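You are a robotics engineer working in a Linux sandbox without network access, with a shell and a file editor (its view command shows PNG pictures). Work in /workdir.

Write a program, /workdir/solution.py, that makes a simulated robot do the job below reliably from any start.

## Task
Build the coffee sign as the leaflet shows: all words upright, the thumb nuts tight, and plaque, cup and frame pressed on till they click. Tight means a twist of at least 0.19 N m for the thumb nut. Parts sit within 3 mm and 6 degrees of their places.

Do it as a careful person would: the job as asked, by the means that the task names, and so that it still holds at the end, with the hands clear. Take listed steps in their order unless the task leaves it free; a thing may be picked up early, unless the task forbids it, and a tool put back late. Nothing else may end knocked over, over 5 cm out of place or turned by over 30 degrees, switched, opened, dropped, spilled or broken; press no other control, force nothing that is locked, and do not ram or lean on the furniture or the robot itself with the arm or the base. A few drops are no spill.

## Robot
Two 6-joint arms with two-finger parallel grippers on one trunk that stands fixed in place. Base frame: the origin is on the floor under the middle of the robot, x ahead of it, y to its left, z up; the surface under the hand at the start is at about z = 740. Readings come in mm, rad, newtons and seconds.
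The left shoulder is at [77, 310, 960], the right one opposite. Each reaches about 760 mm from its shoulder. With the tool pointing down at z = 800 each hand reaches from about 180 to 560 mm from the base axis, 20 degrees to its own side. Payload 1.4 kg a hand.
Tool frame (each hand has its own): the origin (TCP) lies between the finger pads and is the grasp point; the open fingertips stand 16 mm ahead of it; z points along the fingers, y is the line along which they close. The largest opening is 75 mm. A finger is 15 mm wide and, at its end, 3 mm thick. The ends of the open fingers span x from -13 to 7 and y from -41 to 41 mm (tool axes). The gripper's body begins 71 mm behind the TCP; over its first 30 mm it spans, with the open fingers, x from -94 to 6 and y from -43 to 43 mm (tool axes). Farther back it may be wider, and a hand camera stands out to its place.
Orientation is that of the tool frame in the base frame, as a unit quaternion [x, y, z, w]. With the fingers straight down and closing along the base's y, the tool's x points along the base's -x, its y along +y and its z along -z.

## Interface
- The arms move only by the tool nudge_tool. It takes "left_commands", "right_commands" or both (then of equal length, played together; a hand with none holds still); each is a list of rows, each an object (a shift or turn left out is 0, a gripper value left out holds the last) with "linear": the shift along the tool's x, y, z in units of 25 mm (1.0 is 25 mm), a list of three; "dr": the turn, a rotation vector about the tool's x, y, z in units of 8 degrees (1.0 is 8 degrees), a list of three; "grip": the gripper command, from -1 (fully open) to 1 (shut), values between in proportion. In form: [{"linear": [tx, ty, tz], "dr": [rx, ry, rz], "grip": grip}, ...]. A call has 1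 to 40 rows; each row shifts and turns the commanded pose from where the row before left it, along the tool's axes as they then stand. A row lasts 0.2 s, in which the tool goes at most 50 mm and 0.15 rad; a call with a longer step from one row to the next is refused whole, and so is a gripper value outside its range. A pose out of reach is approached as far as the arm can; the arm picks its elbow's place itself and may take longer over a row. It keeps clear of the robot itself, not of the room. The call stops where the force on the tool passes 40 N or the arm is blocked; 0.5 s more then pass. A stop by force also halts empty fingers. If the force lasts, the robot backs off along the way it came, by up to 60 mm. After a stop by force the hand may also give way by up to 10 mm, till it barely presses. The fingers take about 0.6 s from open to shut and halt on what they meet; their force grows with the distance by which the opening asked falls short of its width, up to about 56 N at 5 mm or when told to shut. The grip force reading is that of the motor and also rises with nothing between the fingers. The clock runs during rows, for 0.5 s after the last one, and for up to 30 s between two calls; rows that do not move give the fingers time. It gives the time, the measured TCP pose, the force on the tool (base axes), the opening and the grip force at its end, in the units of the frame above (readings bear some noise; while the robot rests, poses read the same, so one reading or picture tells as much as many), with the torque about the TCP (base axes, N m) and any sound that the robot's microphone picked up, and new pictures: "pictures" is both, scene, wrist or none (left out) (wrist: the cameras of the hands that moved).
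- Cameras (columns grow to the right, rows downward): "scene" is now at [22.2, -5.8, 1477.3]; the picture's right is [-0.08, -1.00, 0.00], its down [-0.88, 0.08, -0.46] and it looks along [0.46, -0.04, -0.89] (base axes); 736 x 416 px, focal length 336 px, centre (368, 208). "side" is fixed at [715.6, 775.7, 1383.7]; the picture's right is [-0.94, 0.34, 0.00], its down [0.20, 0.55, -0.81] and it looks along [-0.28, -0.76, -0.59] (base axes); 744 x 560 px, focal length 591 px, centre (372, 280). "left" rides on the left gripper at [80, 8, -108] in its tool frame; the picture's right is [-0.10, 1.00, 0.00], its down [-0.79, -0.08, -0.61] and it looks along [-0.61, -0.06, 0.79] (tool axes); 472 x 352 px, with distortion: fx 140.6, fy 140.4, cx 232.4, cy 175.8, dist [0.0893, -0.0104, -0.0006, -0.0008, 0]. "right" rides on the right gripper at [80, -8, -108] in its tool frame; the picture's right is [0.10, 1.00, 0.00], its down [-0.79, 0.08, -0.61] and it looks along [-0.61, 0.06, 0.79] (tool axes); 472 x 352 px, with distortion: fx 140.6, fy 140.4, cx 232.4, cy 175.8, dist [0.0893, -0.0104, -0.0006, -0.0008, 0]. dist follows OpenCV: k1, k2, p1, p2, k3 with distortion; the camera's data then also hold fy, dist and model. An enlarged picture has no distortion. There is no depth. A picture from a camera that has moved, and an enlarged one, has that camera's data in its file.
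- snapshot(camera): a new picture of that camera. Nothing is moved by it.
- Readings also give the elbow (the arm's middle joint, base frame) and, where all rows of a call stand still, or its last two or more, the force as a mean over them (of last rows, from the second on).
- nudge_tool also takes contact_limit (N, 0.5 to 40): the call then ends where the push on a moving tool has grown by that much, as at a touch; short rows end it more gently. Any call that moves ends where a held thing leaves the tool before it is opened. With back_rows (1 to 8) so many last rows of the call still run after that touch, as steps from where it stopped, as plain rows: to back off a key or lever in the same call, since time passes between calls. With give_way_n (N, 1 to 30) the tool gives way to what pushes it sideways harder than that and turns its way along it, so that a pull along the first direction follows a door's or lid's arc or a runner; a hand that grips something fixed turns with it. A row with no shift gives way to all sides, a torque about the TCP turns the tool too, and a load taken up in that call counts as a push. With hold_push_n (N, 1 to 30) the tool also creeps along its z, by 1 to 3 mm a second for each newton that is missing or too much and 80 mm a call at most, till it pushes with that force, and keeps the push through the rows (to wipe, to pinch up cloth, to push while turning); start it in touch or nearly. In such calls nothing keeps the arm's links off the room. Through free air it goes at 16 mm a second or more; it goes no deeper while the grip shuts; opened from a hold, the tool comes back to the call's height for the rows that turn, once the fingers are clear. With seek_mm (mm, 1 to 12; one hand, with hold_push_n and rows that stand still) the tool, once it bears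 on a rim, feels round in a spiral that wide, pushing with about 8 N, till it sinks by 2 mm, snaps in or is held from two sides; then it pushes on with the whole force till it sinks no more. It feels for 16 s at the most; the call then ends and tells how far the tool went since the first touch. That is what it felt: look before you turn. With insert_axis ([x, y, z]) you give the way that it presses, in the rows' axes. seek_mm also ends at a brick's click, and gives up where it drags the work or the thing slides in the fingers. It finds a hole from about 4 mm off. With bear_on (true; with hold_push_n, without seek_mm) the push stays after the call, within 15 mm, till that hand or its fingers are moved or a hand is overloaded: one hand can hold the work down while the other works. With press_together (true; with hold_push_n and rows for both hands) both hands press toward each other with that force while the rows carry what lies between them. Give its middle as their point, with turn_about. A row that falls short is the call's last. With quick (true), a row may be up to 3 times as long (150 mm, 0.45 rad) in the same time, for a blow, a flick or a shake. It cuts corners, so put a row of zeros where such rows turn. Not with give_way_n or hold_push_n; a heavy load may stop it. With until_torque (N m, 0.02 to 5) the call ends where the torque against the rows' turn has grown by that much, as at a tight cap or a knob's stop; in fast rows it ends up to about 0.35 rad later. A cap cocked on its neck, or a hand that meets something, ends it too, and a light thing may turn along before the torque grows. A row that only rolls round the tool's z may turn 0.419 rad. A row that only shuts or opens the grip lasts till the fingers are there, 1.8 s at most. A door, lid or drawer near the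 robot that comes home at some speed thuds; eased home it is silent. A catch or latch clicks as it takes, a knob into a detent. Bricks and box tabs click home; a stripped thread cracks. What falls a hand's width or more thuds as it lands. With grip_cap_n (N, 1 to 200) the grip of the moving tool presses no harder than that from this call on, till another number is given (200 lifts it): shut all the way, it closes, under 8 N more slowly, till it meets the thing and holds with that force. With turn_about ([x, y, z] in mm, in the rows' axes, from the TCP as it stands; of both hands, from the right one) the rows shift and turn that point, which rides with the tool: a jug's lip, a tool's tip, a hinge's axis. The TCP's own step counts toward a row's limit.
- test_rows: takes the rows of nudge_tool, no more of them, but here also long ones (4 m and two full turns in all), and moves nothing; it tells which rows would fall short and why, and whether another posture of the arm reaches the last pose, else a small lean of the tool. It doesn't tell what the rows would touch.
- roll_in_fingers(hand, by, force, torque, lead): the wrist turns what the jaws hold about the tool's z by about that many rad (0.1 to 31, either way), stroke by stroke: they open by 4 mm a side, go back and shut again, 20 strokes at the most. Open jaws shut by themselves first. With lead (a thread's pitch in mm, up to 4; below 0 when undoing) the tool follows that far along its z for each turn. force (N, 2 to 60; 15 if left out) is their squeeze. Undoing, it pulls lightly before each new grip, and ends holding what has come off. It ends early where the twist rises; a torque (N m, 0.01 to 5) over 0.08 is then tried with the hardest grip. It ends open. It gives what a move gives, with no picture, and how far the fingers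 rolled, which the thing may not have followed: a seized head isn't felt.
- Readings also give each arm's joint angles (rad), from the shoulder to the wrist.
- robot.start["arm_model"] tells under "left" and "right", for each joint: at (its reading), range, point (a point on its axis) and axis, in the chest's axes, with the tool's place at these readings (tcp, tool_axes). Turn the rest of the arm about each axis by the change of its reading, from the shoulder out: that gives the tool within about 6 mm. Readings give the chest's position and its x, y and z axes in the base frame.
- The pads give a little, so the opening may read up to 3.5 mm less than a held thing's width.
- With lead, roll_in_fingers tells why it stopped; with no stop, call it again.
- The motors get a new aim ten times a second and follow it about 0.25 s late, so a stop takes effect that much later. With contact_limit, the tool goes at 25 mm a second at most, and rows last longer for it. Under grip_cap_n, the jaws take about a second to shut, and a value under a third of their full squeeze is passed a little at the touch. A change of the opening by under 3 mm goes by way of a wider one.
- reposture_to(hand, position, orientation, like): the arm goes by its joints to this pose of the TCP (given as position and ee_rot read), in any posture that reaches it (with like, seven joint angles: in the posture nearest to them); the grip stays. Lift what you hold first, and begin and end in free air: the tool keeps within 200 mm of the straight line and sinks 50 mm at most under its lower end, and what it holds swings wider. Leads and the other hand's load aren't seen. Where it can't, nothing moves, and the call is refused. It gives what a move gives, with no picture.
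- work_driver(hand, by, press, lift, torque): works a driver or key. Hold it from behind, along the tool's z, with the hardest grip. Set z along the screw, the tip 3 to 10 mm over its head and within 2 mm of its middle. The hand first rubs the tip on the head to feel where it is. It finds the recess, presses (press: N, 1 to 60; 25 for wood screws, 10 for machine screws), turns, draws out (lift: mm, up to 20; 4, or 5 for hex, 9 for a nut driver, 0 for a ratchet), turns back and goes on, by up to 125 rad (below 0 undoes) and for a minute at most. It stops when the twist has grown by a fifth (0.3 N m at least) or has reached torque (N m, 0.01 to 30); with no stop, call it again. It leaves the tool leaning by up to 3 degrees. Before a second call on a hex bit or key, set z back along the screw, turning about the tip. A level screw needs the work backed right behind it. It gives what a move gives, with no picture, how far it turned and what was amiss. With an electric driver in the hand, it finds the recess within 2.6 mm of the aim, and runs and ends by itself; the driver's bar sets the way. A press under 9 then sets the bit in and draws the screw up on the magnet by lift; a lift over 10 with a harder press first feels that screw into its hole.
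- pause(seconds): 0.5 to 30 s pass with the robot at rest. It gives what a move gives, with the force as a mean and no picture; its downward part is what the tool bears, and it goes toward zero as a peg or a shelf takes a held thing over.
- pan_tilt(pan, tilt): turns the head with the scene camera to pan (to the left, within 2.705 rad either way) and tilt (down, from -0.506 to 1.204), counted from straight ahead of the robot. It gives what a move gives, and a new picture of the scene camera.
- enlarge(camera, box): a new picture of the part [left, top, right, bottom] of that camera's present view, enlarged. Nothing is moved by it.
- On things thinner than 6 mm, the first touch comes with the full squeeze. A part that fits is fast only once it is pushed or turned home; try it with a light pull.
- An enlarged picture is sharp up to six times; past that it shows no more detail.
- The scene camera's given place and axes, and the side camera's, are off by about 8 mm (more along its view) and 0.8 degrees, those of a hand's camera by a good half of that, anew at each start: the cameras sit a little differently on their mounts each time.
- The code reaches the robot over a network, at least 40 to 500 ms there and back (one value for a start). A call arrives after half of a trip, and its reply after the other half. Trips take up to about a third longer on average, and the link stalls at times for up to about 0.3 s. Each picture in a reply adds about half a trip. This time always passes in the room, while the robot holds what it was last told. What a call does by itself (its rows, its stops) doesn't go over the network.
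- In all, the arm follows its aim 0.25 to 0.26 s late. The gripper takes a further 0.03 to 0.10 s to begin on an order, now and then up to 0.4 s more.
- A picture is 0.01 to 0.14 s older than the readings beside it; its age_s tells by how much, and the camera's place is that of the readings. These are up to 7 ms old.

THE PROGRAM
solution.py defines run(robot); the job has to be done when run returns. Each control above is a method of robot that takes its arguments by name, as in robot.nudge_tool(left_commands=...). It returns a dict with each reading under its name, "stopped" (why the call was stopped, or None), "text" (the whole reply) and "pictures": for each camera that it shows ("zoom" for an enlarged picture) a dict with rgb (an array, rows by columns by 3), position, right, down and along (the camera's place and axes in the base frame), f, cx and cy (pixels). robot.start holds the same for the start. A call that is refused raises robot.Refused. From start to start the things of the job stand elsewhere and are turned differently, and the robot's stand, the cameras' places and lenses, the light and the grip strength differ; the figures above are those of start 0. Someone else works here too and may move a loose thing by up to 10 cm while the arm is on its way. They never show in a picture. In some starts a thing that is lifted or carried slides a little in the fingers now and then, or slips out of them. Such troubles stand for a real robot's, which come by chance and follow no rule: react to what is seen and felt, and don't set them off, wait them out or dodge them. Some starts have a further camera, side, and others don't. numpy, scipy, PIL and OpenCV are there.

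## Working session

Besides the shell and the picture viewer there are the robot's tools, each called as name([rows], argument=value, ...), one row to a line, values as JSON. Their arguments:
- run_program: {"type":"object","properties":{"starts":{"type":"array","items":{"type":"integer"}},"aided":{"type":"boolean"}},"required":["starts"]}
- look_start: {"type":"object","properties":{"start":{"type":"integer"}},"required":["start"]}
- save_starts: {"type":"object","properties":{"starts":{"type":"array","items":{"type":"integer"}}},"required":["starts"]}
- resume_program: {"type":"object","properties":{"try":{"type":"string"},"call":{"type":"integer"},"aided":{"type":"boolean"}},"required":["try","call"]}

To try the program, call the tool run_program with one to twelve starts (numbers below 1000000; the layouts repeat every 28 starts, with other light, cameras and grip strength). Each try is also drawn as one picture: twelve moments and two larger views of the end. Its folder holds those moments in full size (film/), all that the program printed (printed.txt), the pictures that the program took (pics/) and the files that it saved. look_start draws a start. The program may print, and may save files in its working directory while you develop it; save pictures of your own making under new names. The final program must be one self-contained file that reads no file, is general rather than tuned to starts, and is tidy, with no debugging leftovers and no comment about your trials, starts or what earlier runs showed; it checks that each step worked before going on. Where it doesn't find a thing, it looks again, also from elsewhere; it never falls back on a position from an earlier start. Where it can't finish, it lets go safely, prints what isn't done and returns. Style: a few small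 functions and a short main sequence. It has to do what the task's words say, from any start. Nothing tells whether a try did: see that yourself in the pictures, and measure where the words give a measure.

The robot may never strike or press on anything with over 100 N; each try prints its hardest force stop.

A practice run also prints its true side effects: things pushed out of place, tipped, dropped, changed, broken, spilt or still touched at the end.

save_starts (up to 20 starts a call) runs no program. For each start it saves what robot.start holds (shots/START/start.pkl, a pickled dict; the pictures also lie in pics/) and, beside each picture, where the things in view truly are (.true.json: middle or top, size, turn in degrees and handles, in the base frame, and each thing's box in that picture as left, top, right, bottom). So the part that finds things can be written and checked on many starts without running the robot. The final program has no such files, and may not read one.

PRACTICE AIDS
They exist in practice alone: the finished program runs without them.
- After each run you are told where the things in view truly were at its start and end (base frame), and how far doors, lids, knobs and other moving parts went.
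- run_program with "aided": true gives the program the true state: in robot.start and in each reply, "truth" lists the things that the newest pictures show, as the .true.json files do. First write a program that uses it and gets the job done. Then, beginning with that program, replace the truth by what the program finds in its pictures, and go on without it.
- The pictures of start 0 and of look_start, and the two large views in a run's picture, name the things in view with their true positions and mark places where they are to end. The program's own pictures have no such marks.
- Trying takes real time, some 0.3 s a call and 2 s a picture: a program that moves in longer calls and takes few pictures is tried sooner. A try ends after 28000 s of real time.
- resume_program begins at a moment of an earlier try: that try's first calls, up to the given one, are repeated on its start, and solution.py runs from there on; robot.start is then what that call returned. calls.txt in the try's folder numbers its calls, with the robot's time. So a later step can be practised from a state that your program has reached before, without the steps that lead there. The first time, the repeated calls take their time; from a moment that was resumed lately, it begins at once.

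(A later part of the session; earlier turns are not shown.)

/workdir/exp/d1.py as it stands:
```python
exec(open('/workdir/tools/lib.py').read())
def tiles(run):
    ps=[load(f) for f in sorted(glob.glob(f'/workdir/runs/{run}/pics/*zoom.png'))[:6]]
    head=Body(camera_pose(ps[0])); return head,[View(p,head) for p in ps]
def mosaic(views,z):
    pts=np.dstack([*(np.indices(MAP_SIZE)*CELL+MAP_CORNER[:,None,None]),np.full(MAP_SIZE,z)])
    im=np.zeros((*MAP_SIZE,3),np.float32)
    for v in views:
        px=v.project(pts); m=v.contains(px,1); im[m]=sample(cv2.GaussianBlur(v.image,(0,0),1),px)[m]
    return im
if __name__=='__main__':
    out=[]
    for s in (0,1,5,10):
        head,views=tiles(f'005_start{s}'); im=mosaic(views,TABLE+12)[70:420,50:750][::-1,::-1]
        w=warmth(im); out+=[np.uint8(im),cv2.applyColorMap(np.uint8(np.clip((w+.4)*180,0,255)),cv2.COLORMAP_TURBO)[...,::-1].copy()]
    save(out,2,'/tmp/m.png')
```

```bash
cd /workdir && cat src/h_map.py src/i_find.py src/k_bench.py src/l_survey.py
```

```text
# ---------------------------------------------------------------- the table from above

CELL, MAP_CORNER, MAP_SIZE = 2.0, np.array([0.0, -800.0]), (480, 800)
HOVER = TABLE + 70      # the tool's height at which the fingers and their load clear all of the kit


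def hovering(tools):
    """A tool pose, or each of an array, lifted clear of the kit."""
    lifted = tools.copy()
    lifted[..., 2, 3] = np.maximum(tools[..., 2, 3], HOVER)
    return lifted


def cells(points):
    """The index, into a map of the table, of the cells under some points."""
    index = np.clip(((points[..., :2] - MAP_CORNER) / CELL).round().astype(int), 0, np.subtract(MAP_SIZE, 1))
    return index[..., 0], index[..., 1]


def stamp(grid, points, value):
    """Sets the cells within the convex hull of some points."""
    rows, columns = cells(points)
    cv2.fillConvexPoly(grid, cv2.convexHull(np.int32([columns, rows]).T.copy()), float(value))


def grown(grid, margin):
    size = 2 * round(margin / CELL) + 1
    return cv2.dilate(grid, cv2.getStructuringElement(cv2.MORPH_ELLIPSE, (size, size)))


def headroom(heights, poses, points):
    """For each of an array of poses, how far points that ride on it stay above a map of heights."""
    places = points @ np.swapaxes(poses[..., :3, :3], -1, -2) + poses[..., None, :3, 3]
    return (places[..., 2] - heights[cells(places)]).min(-1)


# ---------------------------------------------------------------- finding things

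def colours_at(views, points):
    """The colours that the views show at a two-dimensional array of points, and where any view shows them."""
    image, shown = np.zeros(points.shape, np.float32), np.zeros(points.shape[:2], bool)
    for view in views:
        pixels = view.project(points)
        inside = view.contains(pixels, 1)
        image[inside], shown[inside] = sample(view.image, pixels)[inside], True
    return image, shown


class Overview:
    """Pictures from above, joined into maps of edges and of what stands out from the table."""

    def __init__(self, views, height=THICK):
        ground = np.moveaxis(np.indices(MAP_SIZE), 0, -1) * CELL + MAP_CORNER
        image, shown = colours_at(views, np.dstack([ground, np.full(MAP_SIZE, TABLE + height)]))
        self.views, image, shown = views, cv2.GaussianBlur(image, (0, 0), 0.7), ndimage.minimum_filter(shown, 7)
        dx, dy = np.gradient(np.log(image + 12), axis=(0, 1))
        slopes = np.float32([length(dx * np.cos(a) + dy * np.sin(a)) * shown for a in np.arange(12) * np.pi / 12])
        self.contrast = slopes.max(0)
        self.edges = np.tanh(np.maximum(np.roll(slopes, 6, axis=0) - slopes, 0) / 0.08)
        warm, light = warmth(image), lightness(image)
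        self.warm = np.clip((warm - ndimage.grey_opening(warm, 37) - 0.04) / 0.1, 0, 1)
        self.light = np.clip((light - ndimage.uniform_filter(light, 31)) / 0.15, 0, 1)

    def guesses(self, shape, area):
        """Poses within an area at which the outline of a shape's top lies on edges, the likeliest first."""
        rim = np.flatnonzero((shape.upper[:, 2] > 0.99) & (abs(shape.lower[:, 2]) < 0.1) & (shape.solid >= 0))
        sparse = np.cumsum(1 / (shape.lower[rim] @ shape.lower[rim].T > 0.8).sum(1) ** 0.6)
        rim = rim[np.searchsorted(sparse, np.linspace(0, sparse[-1], 36))]
        fill = {BOARD: 1 - self.light, PLAQUE: self.light, NUT: np.maximum(self.warm, self.light)}.get(shape, self.warm)
        (rows, columns), pad = ndimage.find_objects(np.uint8(area))[0], 90
        maps = np.pad([*self.edges, fill], ((0, 0), (pad, pad), (pad, pad)))

        def mean_under(points, layers):
            shifts = (points[:, :2] / CELL).round().astype(int) + pad
            return sum(maps[k, i:, j:][rows, columns] for k, (i, j) in zip(layers, shifts)) / len(shifts)

        scores, yaws = np.zeros((2, *MAP_SIZE), np.float32)
        for yaw in np.arange(0, np.pi * (2 if shape in (TAG, CUP) else 1), 3.2 / length(shape.outline).max()):
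            points, steps = (apply(flat(0, 0, yaw, 0), vectors[rim]) for vectors in (shape.points, shape.steps))
            ways = (np.arctan2(steps[:, 1], steps[:, 0]) * 12 / np.pi).round().astype(int) % 12
            inside = (0.82 if shape is BOARD else 0.7) * points[::4]
            score = mean_under(points, ways) * (0.3 + mean_under(inside, [-1] * len(inside)))
            yaws[rows, columns][score > scores[rows, columns]] = yaw
            scores[rows, columns] = np.maximum(scores[rows, columns], score)
        peaks = np.argwhere((scores == ndimage.maximum_filter(scores, 9)) & (scores > 0.3) & area)
        for peak in peaks[np.argsort(-scores[tuple(peaks.T)])]:
            yield flat(*(peak * CELL + MAP_CORNER), yaws[tuple(peak)])

    def verify(self, shape, guess, known, riders=()):
        """Fits a shape, with the things that ride on it, near a guess. Returns how well it fits, and its body."""
        body = Body(guess, shape)
        bodies = [body, *(Body(rider.local, rider.shape, body) for rider in riders)]
        doubt = spread((6, 6, 10), (1, 1, 8)) if shape is BOARD else sliding(6, 8)
        quality = Fit(self.views, bodies, {body: doubt}, known, reach=10).quality(body)
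        place, ray = body.local[:3, 3], (body.local - self.views[0].camera.pose)[:3, 3]
        body.local = flat(*(place + ray * (TABLE - place[2]) / ray[2])[:2], yaw_of(body.local))
        return quality, body

    def find(self, things, area, known, riders=()):
        """Poses for things of one shape: where they were last seen, or else within an area, clear of known things."""
        shape, count, found, chosen = things[0].shape, len(things), [], []
        last = [flat(*thing.local[:2, 3], yaw_of(thing.local)) for thing in things if thing.local[2, 3] > TABLE / 2]
        for guess in itertools.chain(last, self.guesses(shape, area & ~footprints(known, 8))):
            if not footprints([body for quality, body in found if quality > CERTAIN], 4)[cells(guess[:, 3])]:
                found.append(max((self.verify(shape, guess @ flat(0, 0, quarters * np.pi / 2, 0), known, riders)
                                  for quarters in {BOARD: (0, 2), TAG: (0, 2), CUP: range(4)}.get(shape, (0,))),
                                 key=lambda pair: pair[0]))
            if sum(quality > CERTAIN for quality, _ in found) == count or len(found) > 4 * count + 5:
                break
        for quality, body in sorted(found, key=lambda pair: -pair[0]):
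            if quality > SEEN and not footprints(known + chosen)[cells(apply(body.pose, 0.6 * shape.points))].any():
                chosen.append(body)
                body.q = quality  #DEV
        note("  find", SHAPE_NAMES()[shape], count, [(round(b.q, 2), *tw(b.pose)[[0, 1, 5]].round()) for b in chosen[:count + 1]])  #DEV
        return [body.pose for body in chosen[:count]]

    def clutter(self, things):
        """Heights for what else stands on the table, taken to be the taller the wider it is."""
        busy = np.uint8((self.contrast > 0.1) & ~footprints(things, 18))
        solid = (1 - grown(1 - grown(busy, 36), 36)) * ~footprints(things, 14)
        depth = CELL * cv2.distanceTransform(solid, cv2.DIST_L2, 3)
        depth *= grown(np.uint8(depth > 30), 50)
        return TABLE + np.clip(np.minimum(3 * (depth - 3), 16 + 1.5 * depth), 0, 200)


def footprints(things, margin=0):
    grid = np.zeros(MAP_SIZE, np.uint8)
    for thing in things:
        stamp(grid, apply(thing.pose, thing.shape.corners), 1)
    return grown(grid, margin) > 0


def reassign(things, costs):
    """Deals the poses of like things out anew; costs has a row for each thing and a column for each pose."""
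    poses = [things[k].local for k in optimize.linear_sum_assignment(np.reshape(costs, [len(things)] * 2))[1]]
    for thing, local in zip(things, poses):
        thing.local = local


def read_tags(views, tags, places):
    """Which of the tags lies at each place: FF has letters lighter than its ground, and EE is the reddest."""
    face, looks = np.dstack([*np.mgrid[-25:25, -45:25], np.full((50, 70), TAG_THICK)]), []
    for place in places:
        colours = colours_at(views, apply(place, face))[0]
        light, (red, green, _) = lightness(colours), np.median(colours, (0, 1)) + 1
        looks.append({"CO tag": 0, "FF tag": 5 * (light.mean() - np.median(light)), "EE tag": red / green - 1.33})
    note("  tags", [[round(float(v), 2) for v in look.values()] for look in looks])  #DEV
    return [tags[k] for k in optimize.linear_sum_assignment([[-look[tag.name] for tag in tags] for look in looks])[1]]


def read_plaque(views, plaque):
    """Turns the plaque's pose round if its words run the other way."""
    ways = [plaque.local, plaque.local @ flat(0, 0, np.pi, 0)]
    spots = prism(PLAQUE_INK, THICK)[:, None] + prism(circle(0, 0, 1, 8), 0)
    note("  ink", [lightness(colours_at(views, apply(way, spots))[0]).mean() for way in ways])  #DEV
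    plaque.local = min(ways, key=lambda way: lightness(colours_at(views, apply(way, spots))[0]).mean())


# ---------------------------------------------------------------- keeping track of things

WIDE = [(-1.25, -1.2), (1.25, 0.66)]       # the part of a hand camera's view that shows the table
CERTAIN, SURE, SEEN = 0.8, 0.68, 0.45     # shares of a thing's edges that a picture has to confirm


class Part(Body):
    """A part of the sign: loose without a parent, else in a hand or on the board."""

    def __init__(self, name, shape, seats):
        super().__init__(np.eye(4), shape, name=name)
        self.seats, self.clicked, self.done = seats, False, False


class Bench:
    """The arms, the kit and what is known of the table. things lists those of the kit whose places are known."""

    def __init__(self, robot):
        self.robot, self.arms = robot, [Arm(robot, "left"), Arm(robot, "right")]
        self.board, self.parts, self.things = Body(np.eye(4), BOARD, name="board"), [Part(*p) for p in PARTS], []
        self.head = Camera(robot, "scene", robot.start["pictures"]["scene"], np.eye(4), Body(np.eye(4)))
        self.fixtures = np.full(MAP_SIZE, TABLE, np.float32)    # heights of what is not part of the kit
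        self.tabletop = np.zeros(MAP_SIZE, bool)

    def loose(self, shape=None):
        return [part for part in self.parts
                if part in self.things and part.parent is None and shape in (None, part.shape)]

    def heights(self, without=None):
        grid = np.full(MAP_SIZE, TABLE, np.float32)
        solids = [apply(thing.pose, corners) for thing in self.things for corners in thing.shape.solids
                  if thing is not without]
        for corners in sorted(solids, key=lambda c: c[:, 2].max()):
            stamp(grid, corners, corners[:, 2].max())
        return np.maximum(grid, self.fixtures)

    def travel(self, arm, target):
        """Takes a hand to a pose, drawn in and lifted as far as it takes to clear everything on the way."""
        arm.play, arm.aim = np.eye(4), arm.read
        heights, points = grown(self.heights(without=arm.held), 16), hand_points(arm.opening)
        if arm.held:
            points = np.r_[points, apply(arm.held.local, arm.held.shape.points[::4])]
        start, end = joints_for(arm.side, arm.aim), arm.joints_at(target)
        routes = []
        for draw in (0.02, 0.05, 0.1, 0.17, 0.25, 0.35, 0.5, 0.75):
            over = np.clip([start, end] + draw * np.array([0, -1, 0.4, 0.6, 0, 0]), *(JOINT_RANGES + (0.02, -0.02)).T)
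            room = headroom(heights, np.array(arm.route(np.linspace(*over, 12))), points).min()
            routes.append((room, over))
            if room > 25:
                break
        if not arm.follow(arm.route([start, *max(routes, key=lambda route: route[0])[1], end])):
            raise Failure(f"the {arm.hand} arm was stopped on its way")

    def park(self, arm):
        if not arm.parked:
            self.travel(arm, flat(135, 505 * arm.side, 70 * DEG * arm.side, 990) @ FINGERS_DOWN)
            arm.parked = True

    def visit(self, arm, target):
        """Takes a hand to a pose with the other one out of the way."""
        self.park(self.arms[arm is self.arms[0]])
        self.travel(arm, target)

    def look(self, arm, doubts=(), close_up=None, from_above=None):
        """Fits the hand and all things to a picture from the hand.

        doubts holds the covariances of things that may be off; of the points close_up the hand takes a further
        picture, and the head of the points from_above.
        """
        views, screens, doubt = [arm.camera.enlarge(WIDE)], arm.hull, arm.forecast()[1]
        free = {thing: sliding(0.5, 0.5) for thing in self.things if thing.parent is None}
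        if close_up is not None:
            views.append(arm.camera.view_of(close_up, 12))
        if from_above is not None:
            views.append(self.head.view_of(from_above, 25))
            views[-1].screens, free[self.head] = arm.limbs(), spread(0.3, 0.05)
        before = arm.tool.pose  #DEV
        if np.trace(doubt[:3, :3]) > 12:
            for share in (1, 0.3):
                search(views[0], self.things, arm.tool, share * doubt, screens)
        free |= {**dict(doubts), arm.tool: doubt}
        fit = Fit(views, self.things, free, screens, reach=7)
        if any(fit.quality(thing) < SURE for thing in doubts):
            note("  poor", shot(fit, views, "look"), [round(fit.quality(thing), 2) for thing in doubts])  #DEV
            fit = self.fit_anew(fit, views, free, doubts, screens)
        if all(fit.support(thing) > SEEN for thing in doubts):
            arm.learn(fit.covariance(arm.tool))
        note(" look", arm.hand, shot(fit, views, "look"), tw(inv(before) @ arm.tool.pose), " ".join(f"{t.name}:{fit.support(t):.2f}" for t in self.things if fit.extent(t) > 80 and (fit.support(t) < 0.6 or t in dict(doubts))))  #DEV
        for thing in doubts:
            if fit.support(thing) < SEEN:
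                raise Failure(f"the {thing.name} is not where it should be")
        return fit

    def fit_anew(self, first, views, free, doubts, screens):
        """Searches more widely for things that a first fit left in doubt, and returns the better fit."""
        score, found = sum(map(first.quality, doubts)), [body.local for body in free]
        for body, prior in zip(free, first.priors):
            body.local = prior
        for thing, doubt in doubts.items():
            search(views[0], self.things, thing, 12 * doubt, screens)
        second = Fit(views, self.things, free | {thing: 4 * doubt for thing, doubt in doubts.items()}, screens, reach=7)
        if sum(map(second.quality, doubts)) > score + 0.03:
            return second
        for body, local in zip(free, found):
            body.local = local
        return first

    def calibrate(self, arm):
        """Finds where the camera sits on the hand, from the fingertips, and then how the arm's readings err."""
        x, y = self.board.pose[:2, 3]
        stands = [flat(0.3 * x + ahead, 0.3 * y + aside * arm.side, yaw * DEG * arm.side, TABLE + height) @ FINGERS_DOWN
                  for ahead, aside, yaw, height in [(220, 260, 0, 110), (320, 200, -95, 100), (200, 30, -10, 120)]]
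        views = []
        for stand in stands:
            self.visit(arm, stand)
            views.append(arm.camera.view_of(np.vstack([apply(t.pose, t.shape.corners) for t in arm.tips]), 14))
        given, trials = arm.camera.local, []
        for view in views:
            arm.camera.local = given
            search(view, arm.tips, arm.camera, spread(4, 0.01))
            fit = Fit(views, arm.tips, {arm.camera: spread(4, 0.01)}, arm.hull, reach=4)
            trials.append((sum(map(fit.support, arm.tips)), arm.camera.local))
            note("mount", shot(fit, views, "m"), trials[-1][0], (arm.camera.local - given)[:3, 3])  #DEV
        arm.camera.local = max(trials, key=lambda trial: trial[0])[1]
        for stand in reversed(stands):
            self.visit(arm, stand)
            self.look(arm)


# ---------------------------------------------------------------- surveying

def viewpoints(bench):
    """Sets of pictures of the table: from the head, from the head turned aside, and from each hand."""
    for pan in (0, 0.3, -0.3):
        bench.head.parent.local = camera_pose(bench.robot.pan_tilt(pan=pan, tilt=1.03)["pictures"]["scene"])
        yield [bench.head.enlarge([(u, v), (u + 0.6, v + 0.34)]) for u in (-0.8, -0.27, 0.26) for v in (-0.3, 0)]
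    for arm in bench.arms if bench.board in bench.things else ():
        bench.visit(arm, flat(260, 260 * arm.side, 0, TABLE + 220) @ FINGERS_DOWN)
        bench.look(arm)
        yield [arm.camera.enlarge([(u, v), (u + 1.1, v + 0.8)]) for u in (-1.05, -0.05) for v in (-0.85, -0.15)]


def recognise(bench, views):
    """Adds to the known things those that are missing and show in these pictures."""
    overview, board = Overview(views), bench.board
    area = np.zeros(MAP_SIZE, np.uint8)
    stamp(area, rectangle(160, 840, -660, 660), 1)
    area = (area > 0) & (bench.fixtures < TABLE + 20)
    for shape in (BOARD, TAG, LONG_RAIL, PLAQUE, SHORT_RAIL, CUP, NUT):
        missing = [thing for thing in (board, *bench.parts) if thing.shape is shape and thing not in bench.things]
        riders = [part for part in bench.parts if part.parent in missing]
        places = overview.find(missing, area, bench.things, riders) if missing else []
        if places and shape is TAG:
            missing = read_tags(views, missing, places)
        for thing, place in zip(missing, places):
            thing.local = place
            bench.things += [thing, *riders]
        if board not in bench.things:
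            return
        if shape in (BOARD, NUT) and views[0].camera is bench.head:
            doubts = {thing: sliding(3, 2) if bench.tabletop.any() else sliding(40, 4)
                      for thing in (board, *bench.loose())}
            fit = Fit(views, bench.things, {bench.head: spread(8, 0.8), **doubts}, reach=14 if shape is BOARD else 5)
            note("  head", tw(bench.head.local), shot(fit, views, "") if shape is NUT else "", " ".join(f"{t.name}:{fit.support(t):.2f}" for t in bench.things if t.parent or t is board))  #DEV
            overview = Overview(views)
        if places and shape is PLAQUE:
            read_plaque(views, *missing)


def survey(bench):
    """Draws the arms aside and finds the board and all loose parts anew."""
    for arm in bench.arms:
        bench.park(arm)
    held = [arm.held for arm in bench.arms if arm.held]
    bench.things = []
    for views in viewpoints(bench):
        recognise(bench, views)
        if bench.things and not bench.tabletop.any():
            hull = np.zeros(MAP_SIZE, np.uint8)
            stamp(hull, np.vstack([apply(thing.pose, thing.shape.corners) for thing in bench.things]), 1)
            bench.tabletop, bench.fixtures = grown(hull, 10) > 0, Overview(views, 0).clutter(bench.things)
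        if len(bench.things + held) > len(bench.parts):
            break
    bench.things += held
```

```bash
cd /workdir && cat src/m_plan.py src/p_act.py
```

```text
# ---------------------------------------------------------------- choosing hands, grips and places

BLOCKED = 1000.0
WORK_DISTANCE = 445.0


def reach_costs(bench, grips, places):
    """What it costs to hold a thing at each of some places, by each arm (rows) and each grip (columns)."""
    tools = places[..., None, :, :] @ grips.poses
    room = np.stack([leeway(arm.joints_at(np.array([tools, hovering(tools)]))).min(0) for arm in bench.arms], -2)
    return np.where(room > 0.04, grips.costs + (np.maximum(0.4 - room, 0) / 0.18) ** 2, BLOCKED)


def grip_costs(bench, thing, places, grips=None):
    """As reach_costs, with more where the hand comes near other things."""
    grips, heights = grips or GRIPS[thing.shape], bench.heights(without=None if thing is bench.board else thing)
    tools, points = places[..., None, :, :] @ grips.poses, hand_points(grips.opening)
    crowding = sum(cost * (headroom(grown(grid, margin), tools, points) < 0.3) for grid, margin, cost
                   in ((heights, 0, BLOCKED), (heights, 2, 4), (heights, 6, 1), (bench.fixtures, 30, 3)))
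    return reach_costs(bench, grips, places) + crowding[..., None, :]


def seat_costs(bench, part):
    """The same at each of a part's seats, where a good posture counts more."""
    return 3 * grip_costs(bench, part, bench.board.pose @ part.seats)


def cheapest(bench, thing, costs):
    """The arm and the number of the grip with the least cost."""
    arm, grip = np.unravel_index(costs.argmin(), costs.shape)
    if costs[arm, grip] >= BLOCKED:
        raise Failure(f"no hand can get at the {thing.name}")
    return bench.arms[arm], grip


def gaps_at(bench, thing, places, keep_clear=0):
    """How much free table a thing would have around it at each of some places."""
    taken = np.uint8((bench.heights(without=thing) > TABLE + 1) | ~bench.tabletop) | keep_clear
    room = CELL * cv2.distanceTransform(1 - taken, cv2.DIST_L2, 3)
    return headroom(TABLE - room, places, np.vstack([thing.shape.points[::every] * (share, share, 0)
                                                     for share, every in ((1, 5), (0.6, 9), (0.2, 19))]))


def stopover(bench, thing, here, there, keep_clear=0):
    """Where best to lay a thing down, given what each grip costs here and at its goal.

    Returns the cost of the whole way, the costs of the first leg, and the place.
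    """
    points = MAP_CORNER + CELL * 8 * np.argwhere(bench.tabletop[::8, ::8])
    turns = np.array([flat(0, 0, yaw) for yaw in np.arange(0, 1 if thing.shape is NUT else 360, 22.5) * DEG])
    spots = (np.array([flat(x, y, z=0) for x, y in points])[:, None] @ turns).reshape(-1, 4, 4)
    gaps = gaps_at(bench, thing, spots, keep_clear)
    free = np.random.default_rng(0).permutation(np.flatnonzero(gaps > 7))[:2500]
    if not len(free):
        raise Failure(f"there is no room to lay the {thing.name} down")
    spots, tightness = spots[free], (np.maximum(25 - gaps[free], 0) / 12) ** 2

    def whole_way(costs):
        onward = np.minimum((costs + there).min((1, 2)), 80 + np.minimum(costs.min(2), 40).sum(1))
        return (here + costs).min((1, 2)) + onward + tightness

    near = np.argsort(whole_way(reach_costs(bench, GRIPS[thing.shape], spots)))[:100]
    spots, tightness = spots[near], tightness[near]
    costs = grip_costs(bench, thing, spots)
    best = whole_way(costs).argmin()
    return whole_way(costs)[best], here + costs[best], spots[best]


def best_rake(bench, part):
    """How shut fingers, set behind a part, best slide it to where it can be grasped.

    Returns the arm, the tool's pose on the part, and the pose that the part would end at if there were no gap.
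    """
    options = []
    for way in circle(0, 0, 1, 4):
        behind = way * ((part.shape.outline @ way).min() - 20)
        rakes = Grips(0, [(*behind, 3)], range(0, 360, 30), (1, 0, 0), range(-48, 49, 8))
        places = np.array([part.pose @ pose((*(15 * step * way), 0)) for step in range(8)])
        gaps = gaps_at(bench, part, places)
        goals = 2 * grip_costs(bench, part, places).min((1, 2)) + 3 * (gaps < 10) + np.cumsum(1 + 10 * (gaps < 2))
        hands = np.maximum.accumulate(grip_costs(bench, part, places, rakes))
        options += [(hands[step + 1] + goals[step], rakes, places[step + 1]) for step in range(2, 7)]
    costs, rakes, end = min(options, key=lambda option: option[0].min())
    arm, number = cheapest(bench, part, costs)
    return arm, rakes.poses[number], end


def best_stroke(bench, nut):
    """The arm that turns a nut best even if the board creeps away, its grip at a stroke's start, and the angle."""
    costs = grip_costs(bench, nut, np.array([nut.pose, pose((12, 0, 0)) @ nut.pose])).max(0)
    step = costs.shape[1] // 12
    worst = np.maximum.accumulate([np.roll(costs, k * step, axis=1) for k in range(8)])[1:]
    angles = np.arange(1, 8) * 30 * DEG
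    totals = worst + 30 / angles[:, None, None]
    longest = totals.min((1, 2)).argmin()
    arm, grip = cheapest(bench, nut, totals[longest])
    return arm, GRIPS[NUT].poses[grip], angles[longest]


# ---------------------------------------------------------------- handling

def reach_for(bench, thing, arm, grip, opening):
    """Looks at a thing from just above it, and lowers the fingers to their place on it."""
    note("reach", thing.name, arm.hand, tw(thing.pose)[[0, 1, 5]], grip[:2, 3], np.arcsin(grip[2, 0]) / DEG)  #DEV
    bench.visit(arm, hovering(thing.pose @ grip))
    arm.open_to(opening)
    bench.look(arm, {thing.parent or thing: sliding(2, 3)})
    arm.settle(raised(thing.pose @ grip, 17), 1.0)
    arm.glide(thing.pose @ grip, pace=3)


def grasp(thing, arm, width):
    arm.open_to(0)
    note(" gripped", float(arm.opening), arm.force)  #DEV
    if not width - 4 < arm.opening < width + 1.5:
        raise Failure(f"the fingers missed the {thing.name}")


def pick_up(bench, part, costs):
    """Lifts a part by the cheapest of its grips. Returns the arm that holds it."""
    grips = GRIPS[part.shape]
    arm, arm.grip = cheapest(bench, part, costs)
    grip = grips.poses[arm.grip]
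    reach_for(bench, part, arm, grip, grips.opening)
    arm.grasp = untwist(twist(inv(arm.tool.pose) @ part.pose @ grip) * (1, 0, 1, 0, 1, 0)) @ inv(grip)
    grasp(part, arm, grips.width)
    arm.held, part.parent, part.local = part, arm.tool, arm.grasp
    arm.glide(hovering(arm.tool.pose))
    return arm


def withdraw(arm, opening):
    """Opens the fingers where they are and lifts them clear."""
    arm.held = None
    arm.open_to(opening)
    arm.trim(0.5)
    arm.glide(hovering(arm.tool.pose))


def look_at_load(bench, arm, over_board=True):
    """Looks how the held part sits between the pads, along which it may have slid."""
    part, axes = arm.held, adjoint(inv(arm.grasp) @ pose((0, 0, 10)))
    part.local = arm.grasp
    doubts = {part: axes @ spread((1.2, 0.4, 0.8), (0.4, 2.5, 0.4)) @ axes.T}
    if over_board:
        corners = apply(part.pose, part.shape.corners)
        bench.look(arm, doubts | {bench.board: sliding(1.5, 1)}, corners if part.shape in (NUT, CUP) else None, corners)
    else:
        bench.look(arm, doubts)
    note("  in hand", tw(part.local @ inv(arm.grasp)))  #DEV
    if length(offsets(part, arm.tool.pose @ arm.grasp)).max() > 2.5:
        arm.grasp = part.local


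def offsets(part, target):
    """How far each corner of a part is from where it would be at a target pose."""
    return apply(part.pose, part.shape.corners) - apply(target, part.shape.corners)


def push(arm, depth, force):
    """Lowers the tool step by step, by a depth at most, till it bears with a force, and eases off."""
    start, height, idle = arm.aim, arm.read[2, 3], arm.force[2]
    for above, below in itertools.pairwise(np.linspace(0, depth, int(depth / 3.5) + 2)):
        went = arm.follow([raised(start, -step) for step in np.linspace(above, below, 4)[1:]])
        if not went or (arm.force[2] - idle > force and arm.read[2, 3] > height - below + 1):
            break
    note("  pushed", below, idle, arm.force, (arm.read - start)[:3, 3])  #DEV
    if went and arm.force[2] - idle > 4:
        arm.follow([raised(start, arm.read[2, 3] - height)] * 2)


def lay_down(bench, arm, spot):
    part = arm.held
    note("put", part.name, tw(spot)[[0, 1, 5]])  #DEV
    bench.visit(arm, hovering(spot @ inv(part.local)))
    with contextlib.suppress(Failure):
        look_at_load(bench, arm, over_board=False)
    arm.settle(raised(spot @ inv(arm.grasp), 7), 1.0)
    push(arm, 9, 8)
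    part.parent, part.local = None, spot
    withdraw(arm, GRIPS[part.shape].opening)


def carry(bench, part, costs, spot):
    """Takes a part to another place on the table."""
    arm = pick_up(bench, part, costs)
    lay_down(bench, arm, spot)
    bench.look(arm, {part: sliding(2, 3)})


def clear_way(bench, thing, goal):
    """Carries off the loose parts that lie where a thing is going to be slid."""
    lane, board = np.zeros(MAP_SIZE, np.uint8), goal if thing is bench.board else bench.board.pose
    stamp(lane, np.vstack([apply(thing.pose, thing.shape.corners), apply(goal, 1.1 * thing.shape.corners)]), 1)
    for part in bench.loose():
        if part is not thing and lane[cells(apply(part.pose, part.shape.points))].any():
            there = 3 * reach_costs(bench, GRIPS[part.shape], board @ part.seats).min(0)
            carry(bench, part, *stopover(bench, part, grip_costs(bench, part, part.pose), there, lane)[1:])


def rake(bench, part):
    """Slides a part that no hand can grasp to where one can."""
    arm, grip, goal = best_rake(bench, part)
    clear_way(bench, part, goal)
    reach_for(bench, part, arm, grip, 0)
    note("rake", tw(arm.tool.pose)[:3], np.arcsin(grip[2, 1]) / DEG, (goal @ grip)[:3, 3])  #DEV
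    arm.glide(goal @ grip, pace=4)
    note("  ended", tw(arm.tool.pose)[:3], arm.force)  #DEV
    withdraw(arm, 0)
    survey(bench)


def fetch(bench, part):
    """Gets a part into a hand, held so that it can go on one of its seats. Returns the arm and that seat."""
    twins = bench.loose(part.shape) if part.shape is not TAG else []
    heres, theres = [grip_costs(bench, t, t.pose) for t in twins], [seat_costs(bench, t).min(0) for t in twins]
    reassign(twins, [[min((here + there).min(), 30) for here in heres] for there in theres])
    for _ in range(6):
        if part not in bench.things:
            raise Failure(f"the {part.name} was not found")
        here, there = grip_costs(bench, part, part.pose), seat_costs(bench, part)
        direct = here + there.min(0)
        note("fetch", part.name, here.min(), there.min(), direct.min())  #DEV
        if here.min() >= BLOCKED:
            rake(bench, part)
            continue
        if direct.min() > here.min() + there.min() + 5:
            total, first_leg, spot = stopover(bench, part, here, there.min(0))
            note(" stopover", total)  #DEV
            if total + 5 < direct.min():
                carry(bench, part, first_leg, spot)
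                continue
        arm = pick_up(bench, part, direct)
        return arm, Body(part.seats[there[:, bench.arms.index(arm), arm.grip].argmin()], parent=bench.board)
    raise Failure(f"the {part.name} cannot be held as its seat needs")


def draw_board_in(bench):
    """Pulls a far board by one of its pins to where the hands can work on it upright."""
    board = bench.board
    excess = apply(board.pose, (0, 12, 0))[0] - WORK_DISTANCE
    if excess < 35:
        return
    goal = pose((-excess, 0, 0)) @ board.pose
    clear_way(bench, board, goal)
    handle = min(HANDLES, key=lambda grips: (board.pose @ grips.poses[0])[0, 3])
    arm, number = cheapest(bench, board, grip_costs(bench, board, board.pose, handle) + reach_costs(bench, handle, goal))
    reach_for(bench, board, arm, handle.poses[number], handle.opening)
    grasp(board, arm, handle.width)
    end = goal @ handle.poses[number]
    arm.glide(end, pace=4)
    arm.glide(pose((*np.clip((end - arm.tool.pose)[:2, 3], -30, 30), 0)) @ end, pace=4)     # the soft arm lags
    note(" drawn", tw(arm.tool.pose)[:3] - end[:3, 3], arm.force, float(arm.opening))  #DEV
    arm.glide(arm.tool.pose)
    withdraw(arm, 20)
    survey(bench)
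```

```bash
cd /workdir && cat src/r_build.py src/z_main.py tools/dev.py
```

```text
# ---------------------------------------------------------------- building

TIGHT = 0.4     # N m as read, well over the twist asked for even with the joints' friction in the reading


def line_up(bench, arm, seat, height):
    """Brings the held part exactly over its seat."""
    part = arm.held
    look_at_load(bench, arm)
    for _ in range(5):
        arm.settle(raised(seat.pose, height) @ inv(part.local))
        look_at_load(bench, arm)
        miss = offsets(part, raised(seat.pose, height))
        note(" miss", tw(inv(raised(seat.pose, height)) @ part.pose))  #DEV
        if length(miss[:, :2].mean(0)) < 0.55 and length(miss[:, :2]).max() < 1.0 and abs(miss[:, 2]).max() < 2.2:
            break


def insert(bench, arm, seat):
    """Lowers the held part over its pins; tells whether it went on."""
    part = arm.held
    entry = {TAG: STUD_TOP, NUT: STUD_TOP, SHORT_RAIL: BOARD_TOP + THICK}.get(part.shape, PEG_TOP) - seat.local[2, 3]
    line_up(bench, arm, seat, entry + 3)
    stages = {TAG: [(9, 7, entry - 3), (entry + 6, 7, 3.5)], NUT: [(18, 5, 3)]}.get(part.shape, [(entry + 24, 14, 5)])
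    for depth, force, allowed in stages:
        push(arm, depth, force)
        look_at_load(bench, arm)
        note(" depth", tw(inv(seat.pose) @ part.pose), offsets(part, seat.pose)[:, 2].max())  #DEV
        if offsets(part, seat.pose)[:, 2].max() > allowed and "snap" not in arm.heard:
            arm.glide(raised(arm.tool.pose, entry + 8 - offsets(part, seat.pose)[:, 2].min()), pace=3)
            return False
    return True


def place(bench, part):
    """Sets a loose part on its pins and lets go of it."""
    arm, seat = fetch(bench, part)
    bench.visit(arm, hovering(seat.pose @ inv(part.local)))
    arm.heard = ""
    if not any(insert(bench, arm, seat) for _ in range(4)):
        raise Failure(f"the {part.name} does not go on its pins")
    part.parent, part.local, part.clicked = bench.board, seat.local, "snap" in arm.heard
    withdraw(arm, GRIPS[part.shape].opening)
    if bench.look(arm, {bench.board: sliding(2, 2)}).support(part) < SEEN and not part.clicked:
        part.parent = None
        raise Failure(f"the {part.name} did not stay on its seat")


def press_home(bench, part):
    """Presses on a part over each of its pegs, which click one by one, and again if one of them pops out."""
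    for _ in range(3):
        heard = ""
        for presses in OVER_PEGS[part.shape]:
            arm, number = cheapest(bench, part, grip_costs(bench, part, part.pose, presses))
            reach_for(bench, part, arm, presses.poses[number], 0)
            arm.heard = ""
            push(arm, 36, 24)
            withdraw(arm, 0)
            heard += arm.heard
            part.clicked |= "snap" in heard
        if part.clicked and "pop" not in heard:
            return
    raise Failure(f"the {part.name} does not click home")


def turn_nut(arm, axis, grip, sweep):
    """Turns a gripped nut clockwise. Returns the angle reached and whether it is tight.

    Once the nut resists, the hand turns slowly and bears down, so that the board doesn't turn along.
    """
    angle, torques = 0, []
    while angle < sweep - DEG:
        if 0 < len(torques) < 5 or sum(torques[-2:]) > 0.25:
            angle += 3 * DEG
            arm.follow([arm.aim_for(axis @ flat(0, 0, -angle, -min(0.6 * len(torques), 8)) @ grip)])
            torques.append(arm.torque[2])
            if sum(torques[-2:]) > 2 * TIGHT or sum(torques[-5:]) > 4.1 * TIGHT:
                note("  tight", angle / DEG, np.array(torques))  #DEV
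                return angle, True
        elif arm.follow(arc(arm, axis, grip, angle, sweep, 0.1), until_torque=0.15):
            angle = sweep
        else:
            angle, torques = sweep / 2 - yaw_of(flat(0, 0, sweep / 2) @ inv(axis) @ arm.tool.pose @ inv(grip)), [0]
    note("  turned", arm.torque, arm.force, np.array(torques))  #DEV
    return angle, False


def arc(arm, axis, grip, start, end, step):
    angles = np.linspace(start, end, int(abs(end - start) / step) + 2)[1:]
    return [arm.aim_for(axis @ flat(0, 0, -angle, 0) @ grip) for angle in angles]


def tighten(bench, nut):
    """Screws a nut down its stud, stroke by stroke, till it is tight."""
    arm, grip, sweep = best_stroke(bench, nut)
    note("tighten", nut.name, arm.hand, sweep / DEG, np.arcsin(grip[2, 0]) / DEG)  #DEV
    stud, yaw, width = nut.seats[0, :2, 3], yaw_of(nut.pose), GRIPS[NUT].width
    bench.visit(arm, raised(nut.pose @ grip, 25))
    arm.open_to(width + 17)
    for _ in range(int(70 / sweep)):
        before = nut.local
        try:
            bench.look(arm, {nut: spread((0.2, 0.2, 1.5), (0.5, 0.5, 3)), bench.board: sliding(3, 3)})
            before = flat(*stud, yaw_of(before), np.clip(nut.local[2, 3], BOARD_TOP + TAG_THICK + 0.5, STUD_TOP))
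        finally:
            nut.local = before
        note(" nut", nut.local[2, 3], tw(bench.board.pose)[[0, 1, 5]])  #DEV
        axis, height = flat(*nut.pose[:2, 3], yaw, nut.pose[2, 3]), nut.local[2, 3]
        arm.settle(axis @ grip, 0.8)
        grasp(nut, arm, width)
        angle, tight = turn_nut(arm, raised(axis, -2 if height > THREAD_TOP - 1.5 else 0), grip, sweep)
        if tight and height < (BOARD_TOP + TAG_THICK + THREAD_TOP) / 2:
            return withdraw(arm, width + 17)
        arm.open_to(width + 17)
        arm.trim(1)
        arm.follow(arc(arm, raised(axis, 1), grip, angle, 0, 0.14))
        if tight:
            break
    raise Failure(f"the {nut.name} does not run down its stud")


def install(bench, part):
    if part.parent is None:
        place(bench, part)
    if part.shape is not TAG:
        (tighten if part.shape is NUT else press_home)(bench, part)
    part.done = True


def regroup(bench):
    """After a mishap: lifts the hands clear, finds everything again and lays down what a hand still holds."""
    for arm in bench.arms:
        if arm.held and abs(arm.opening - GRIPS[arm.held.shape].width) < 5:
            arm.trim(1)
            arm.glide(hovering(arm.tool.pose), pace=5)
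        elif not arm.parked:
            if arm.held:
                arm.held.parent = None
            withdraw(arm, arm.opening + SPARE_OPENING)
    survey(bench)
    for arm in bench.arms:
        if arm.held:
            there = seat_costs(bench, arm.held).min(0)
            here = np.full(there.shape, BLOCKED)
            here[bench.arms.index(arm), arm.grip] = 0
            lay_down(bench, arm, stopover(bench, arm.held, here, there)[2])
            survey(bench)


def attempt(bench, step, *arguments, tries=5):
    """Does a step, regrouping after each mishap; tells whether it came off."""
    for retry in range(tries):
        try:
            if retry:
                regroup(bench)
            if bench.board not in bench.things:
                raise Failure("the board was not found")
            step(bench, *arguments)
            mark(bench)  #DEV
            return True
        except (Failure, bench.robot.Refused) as mishap:
            note("MISHAP", mishap)  #DEV
            mark(bench)  #DEV
            print(f"Mishap: {mishap}.")
    return False


def build(bench):
    survey(bench)
    if all(attempt(bench, Bench.calibrate, arm) for arm in reversed(bench.arms)):
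        attempt(bench, draw_board_in)
        for part in bench.parts:
            if not attempt(bench, install, part):
                break


def run(robot):
    robot = watched(robot)  #DEV
    bench = Bench(robot)
    for step in (build, regroup):
        try:
            step(bench)
        except (Failure, robot.Refused) as mishap:
            print(f"Mishap: {mishap}.")
    left = [part.name for part in bench.parts if not part.done]
    print(f"Not done: {', '.join(left)}." if left else "The sign is built.")
# ---- dev helpers
import pickle,time,os
np.set_printoptions(precision=2,suppress=True,linewidth=200,legacy='1.25')
_LOG=[None,0,time.time()]
def note(*a):
    if _LOG[0] is None: _LOG[0]=open('log.txt','a')
    print(*[round(float(x),2) if isinstance(x,(float,np.floating)) else x for x in a],file=_LOG[0],flush=True)
def tw(T):
    t=twist(T); t[3:]/=DEG; return t
def draw(fit,view,scale=2):
    im=cv2.resize(np.clip(255*(view.image/255)**.8,0,255).astype(np.uint8),None,fx=scale,fy=scale,interpolation=cv2.INTER_CUBIC)
    for t in fit.traces:
        if t.view is view:
            g,b=t.match(1.0)
            for p,bb in zip(view.project(t.points()),b):
                cv2.circle(im,tuple(np.clip(((p+.5)*scale-.5)*16,-1e6,1e6).astype(int)),14,(0,255,0) if bb>.5 else (255,0,255),-1,cv2.LINE_AA,4)
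    return im
def shot(fit,views,tag):
    os.makedirs('dbg',exist_ok=True); _LOG[1]+=1
    for k,v in enumerate(views): cv2.imwrite(f'dbg/{_LOG[1]:03d}{"abcdefghijklmnop"[k]}.jpg',draw(fit,v)[...,::-1])
    if tag=='look':
        bodies=list({id(t.body):t.body for t in fit.traces}.values()); names={id(v):k for k,v in globals().items() if isinstance(v,Shape)}
        pickle.dump(dict(views=[(np.float16(v.image),v.f,v.centre,v.camera.name,v.camera.pose,v.camera.local) for v in views],things=[(b.name,names[id(b.shape)],b.pose,b.parent.name if b.parent else None) for b in bodies]),open(f'dbg/{_LOG[1]:03d}.pkl','wb'))
    return f'#{_LOG[1]}'
def extra(reply):
    return ' | '.join(l for l in reply['text'].split('\n') if not l.startswith(('time_s','left_','right_','chest','head pan','left joints','right joints','truth')))
# ---- end dev


def SHAPE_NAMES(): return {v:k for k,v in globals().items() if isinstance(v,Shape)}
class Proxy:
    real=None; n=0
    def __getattr__(s,k):
        if k.startswith('__'): raise AttributeError(k)
        f=getattr(Proxy.real,k)
        if k in('start','Refused'): return f
        def g(**kw):
            r=f(**kw); Proxy.n+=1; r.pop('truth',0); return r
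        return g
class Pk(pickle.Pickler):
    def persistent_id(s,o):
        if isinstance(o,(Shape,type)):
            for k,v in NAMED().items():
                if v is o: return k
class Up(pickle.Unpickler):
    def persistent_load(s,k): return NAMED()[k]
def NAMED(): return {**{k:v for k,v in globals().items() if isinstance(v,Shape) or (isinstance(v,type) and v.__module__==Shape.__module__)},**{f'F{s}{k}':FINGERS[s][k] for s in FINGERS for k in (0,1)}}
def checkpoint(bench,tag=''):
    for a in bench.arms: a.reply={k:v for k,v in a.reply.items() if k!='pictures'}
    with open(f'state{Proxy.n}.pkl','wb') as f: Pk(f).dump(bench)
    note('== checkpoint',Proxy.n,tag,round(time.time()-_LOG[2]),'s')
def restore(robot,run,n):
    Proxy.real=robot; Proxy.n=n
    return Up(open(f'/workdir/runs/{run}/state{n}.pkl','rb')).load()
def watched(robot):
    Proxy.real=robot; return Proxy()
def mark(bench):
    if Proxy.real: checkpoint(bench)
```

```bash
cd /workdir && python3 tools/sum.py '027_start*' | cut -c1-220 | head -190
```

```text
== 027_start56
74: plaque L0 putboard R0 | 129: CO tag L0 put L0m d16.6 d0.9 | 180: FF tag L-10mmm d18.2 d0.9 | 242: EE tag L-37mmmmm d17.7 d1.0 | 255: CO nut L0? !the CO nut is not where it should be | 427:  putCO nut L0m d0.7 TL180/-
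== 027_start58
95: cup R0 putplaque L0 putboard R0 | 141: CO tag L-10mm d17.3 d0.6 | 208: FF tag L-29mmmmm d16.8 d0.7 | 262: EE tag L-29mmm d16.3 d0.7 | 413: CO nut L0mmm d-0.4 TL180/-20 x13 h25.6 q0.49 | 571: FF nut L-20mm d0.5 TR150/
== 027_start59
114: EE nut R0 putcup R-10 putplaque L0 putboard R0 | 157: CO tag L-10mmm d16.9 d1.0 | 196: FF tag L-20mm d15.9 d1.1 | 254: EE tag L-20 put R-29mm d17.8 d0.7 | 404: CO nut L12m d2.1 TL150/-29 x15 h25.7 q0.49 | 566: FF nu
== 027_start60
74: plaque L0 putboard R0 | 136: CO tag L-10 put L-10mm d17.8 d0.7 | 203: FF tag L-10 put L-10mmm d17.0 d0.6 | 268: EE tag L0 put R-10mm d17.0 d1.0 | 424: CO nut L0mm d0.6 TL150/-37 x15 h25.7 q0.38 | 709: FF nut R-20mmmm
== 027_start61
73: plaque L0 putboard R0 | 121: CO tag L-20mmmm d18.1 d1.5 | 180: FF tag L12 put? L-20mm d17.2 d0.8 | 224: EE tag L-37mm d16.9 d0.6 | 394: CO nut L0mm d-0.6 TL150/-37 x15 h25.5 q0.40 | 556: FF nut L-29mm d0.0 TR150/-37 
== 027_start66
93: EE nut L0 putleft rail L0 putboard L-10 | 162: CO tag L-10mmmmm d17.1 d0.7 | 275: FF tag L0 RAKE L-44 put L-10mmmmm d16.7 d0.9 | 328: EE tag L-10mmm d17.0 d1.5 | 513: CO nut L0mmmmm d-0.5 TL180/-10 x13 h25.9 q0.45 | 
== 027_start68
74: plaque L0 putboard R0 | 116: CO tag L-10mm d18.0 d0.8 | 198: plaque L0 putFF tag L0? RAKE L-10mm d17.5 d1.6 | 263: EE tag L0 put L22mm d15.9 d2.2 | 425: CO nut L0mmm d-0.5 TL180/-10 x13 h26.1 q0.43 | 627: FF nut L-29
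== 027_start69
137: FF nut R0 putcup L0 putplaque L0 putboard R0 | 258: CO tag L-10mmmmm d23.0mmmmm d17.5 d0.2 | 350: FF tag L-10 put L-20mmmmm d16.4 d1.4 | 452: EE tag L-44mmmmm d23.5mmm d17.1 d0.7 | 659: CO nut L12mmmm d0.1 TL150/-37
== 027_start72
101: EE nut R0 putplaque L0 putboard R0 | 142: CO tag L-20mm d17.0 d1.3 | 198: FF tag L-37? put R0m d16.7 d0.1 | 262: EE tag L-10 put R0mm d18.9 d0.3 | 471: CO nut L0 put R0mmm d0.4 TR150/-29 x15 h25.0 q0.42 | 615: FF nu
== 027_start73
93: CO nut L0 putcup R0 putboard R0 | 136: CO tag L-10mm d15.9 d0.7 | 144: FF tag L-44 STOP:stopped in row 6 (left hand): the held thing left the t !the FF tag slipped out of the fingers | 163: FF tag L-37 put STOP:stopp
== 027_start75
64: cup L0 putplaque L0 STOP:stopped in row 6 (left hand): the held thing left the t !the plaque slipped out of the fingers | 116: plaque L0 putboard L-10 | 177: CO tag L-10 put L0mm d17.6 d0.7 | 246: FF tag L-20mmmmm d1
== 027_start81
113: cup R-20 putplaque L0 putlower rail R0 putboard R0 | 183: CO tag L-44? put L-20mmm d17.4 d0.6 | 246: FF tag L-10? put R-10mm d17.2 d0.6 | 254: EE tag L0 !the fingers missed the EE tag | 321: EE tag L-10 put R-20mm d
```

```bash
cd /workdir && cat tools/lg tools/sum.py exp/d7.py; ls exp tools
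```

```text
#!/bin/bash
# usage: lg run [grep -v patterns]
r=$1; shift; a=(-e checkpoint); for p in "$@"; do a+=(-e "$p"); done
grep -v "${a[@]}" /workdir/runs/$r/log.txt | sed -e 's/  */ /g' -e 's/\[ /[/g' | cut -c1-700
# one line per part from a run's log
import sys,re,glob
for run in sys.argv[1:]:
  for d in sorted(glob.glob(f'/workdir/runs/{run}')):
    print('==',d.split('/')[-1]); out=''; num=lambda l:[float(x) for x in re.findall(r'-?\d+\.?\d*(?:e-?\d+)?',l)]
    for l in open(d+'/log.txt'):
        s=l.strip(); n=num(s)
        if s.startswith('reach'):
            m=re.match(r'reach (.*) (left|right) \[',s); out+=(m[1] if m[1] not in out else '')+f' {m[2][0].upper()}{n[-1]:.0f}'
        elif s.startswith('put'): out+=' put'
        elif s.startswith('rake'): out+=' RAKE'
        elif s.startswith('miss'): out+='m'
        elif s.startswith('poor'): out+='?'
        elif s.startswith('depth'): out+=f' d{n[-1]:.1f}'
        elif s.startswith('heard'): out+='('+s[7:]+')' if s[7:]!='snap' else '*'
        elif s.startswith('tighten'): out+=f' T{s.split()[3][0].upper()}{n[-2]:.0f}/{n[-1]:.0f}'; k=0
        elif s.startswith('nut'): k+=1; h=n[0]
        elif s.startswith('tight'): out+=f' x{k} h{h:.1f} q{max(n[1:]):.2f}'
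        elif s.startswith('STOP') and 'torque' not in s: out+=' STOP:'+s[5:60]
        elif s.startswith('MISHAP'): out+=' !'+s[7:]
        elif s.startswith('== checkpoint'):
            if out: print(f'{n[0]:.0f}:',out,end=' | ')
            out=''
    print(out)
# offline: board finder on the last survey's tiles, with the last state
__name__='x'; exec(open('/workdir/exp/d1.py').read())
def last_state(run): 
    n=max(int(f.split('state')[1][:-4]) for f in glob.glob(f'/workdir/runs/{run}/state*.pkl')); return restore(None,run,n)
def surveys(run):
    fs=sorted(glob.glob(f'/workdir/runs/{run}/pics/*.png'),key=lambda f:int(os.path.basename(f).split('_')[0]))
    return [fs[k+1:k+7] for k,f in enumerate(fs) if 'scene' in f and '/000_' not in f and len(fs[k+1:k+7])==6]
def go(run,k):
    b=last_state(run); ps=[load(f) for f in surveys(run)[k]]; b.head.parent.local=camera_pose(ps[0]); views=[View(p,b.head) for p in ps]
    ov=Overview(views); area = np.zeros(MAP_SIZE, np.uint8); stamp(area, rectangle(160, 840, -660, 660), 1); area=(area>0)&(b.fixtures<TABLE+20)
    riders=[p for p in b.parts if p.parent is b.board]
    print(run,len(surveys(run)),'old',tw(b.board.pose)[[0,1,5]],round(ov.verify(BOARD,b.board.pose,[],riders)[0],2),'area',area[cells(b.board.pose[:,3])],[tw(g)[[0,1,5]].round() for g in ov.guesses(BOARD,area)[:4]])
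    return b,views,ov
if sys.argv[0].endswith('d7.py'):
    out=[]
    for run in sys.argv[1:]:
        b,views,ov=go(run,-3); im=mosaic(views,TABLE+12); im[...,0]+=(b.fixtures-TABLE)/2+40*(b.fixtures>TABLE); im[...,1]+=30*b.tabletop
        out.append(np.uint8(np.clip(im,0,255))[50:440,40:760][::-1,::-1].copy())
    save(out,2,'/tmp/m.png')
exp:
base.py
cal.pkl
d1.py
d2.py
d3.py
d4.py
d5.py
d6.py
d7.py
fk.py
geo0.py
m1.py
m10.py
m11.py
m12.py
m2.py
m3.py
m4.py
m5.py
m6.py
m7.py
m8.py
m9.py
t1.py
t2.py
t3.py
t4.py
t5.py
t6.py
t7.py
t8.py
t9.py

tools:
build.py
dev.py
ed.py
lg
lib.py
mock.py
mont.py
sum.py
```

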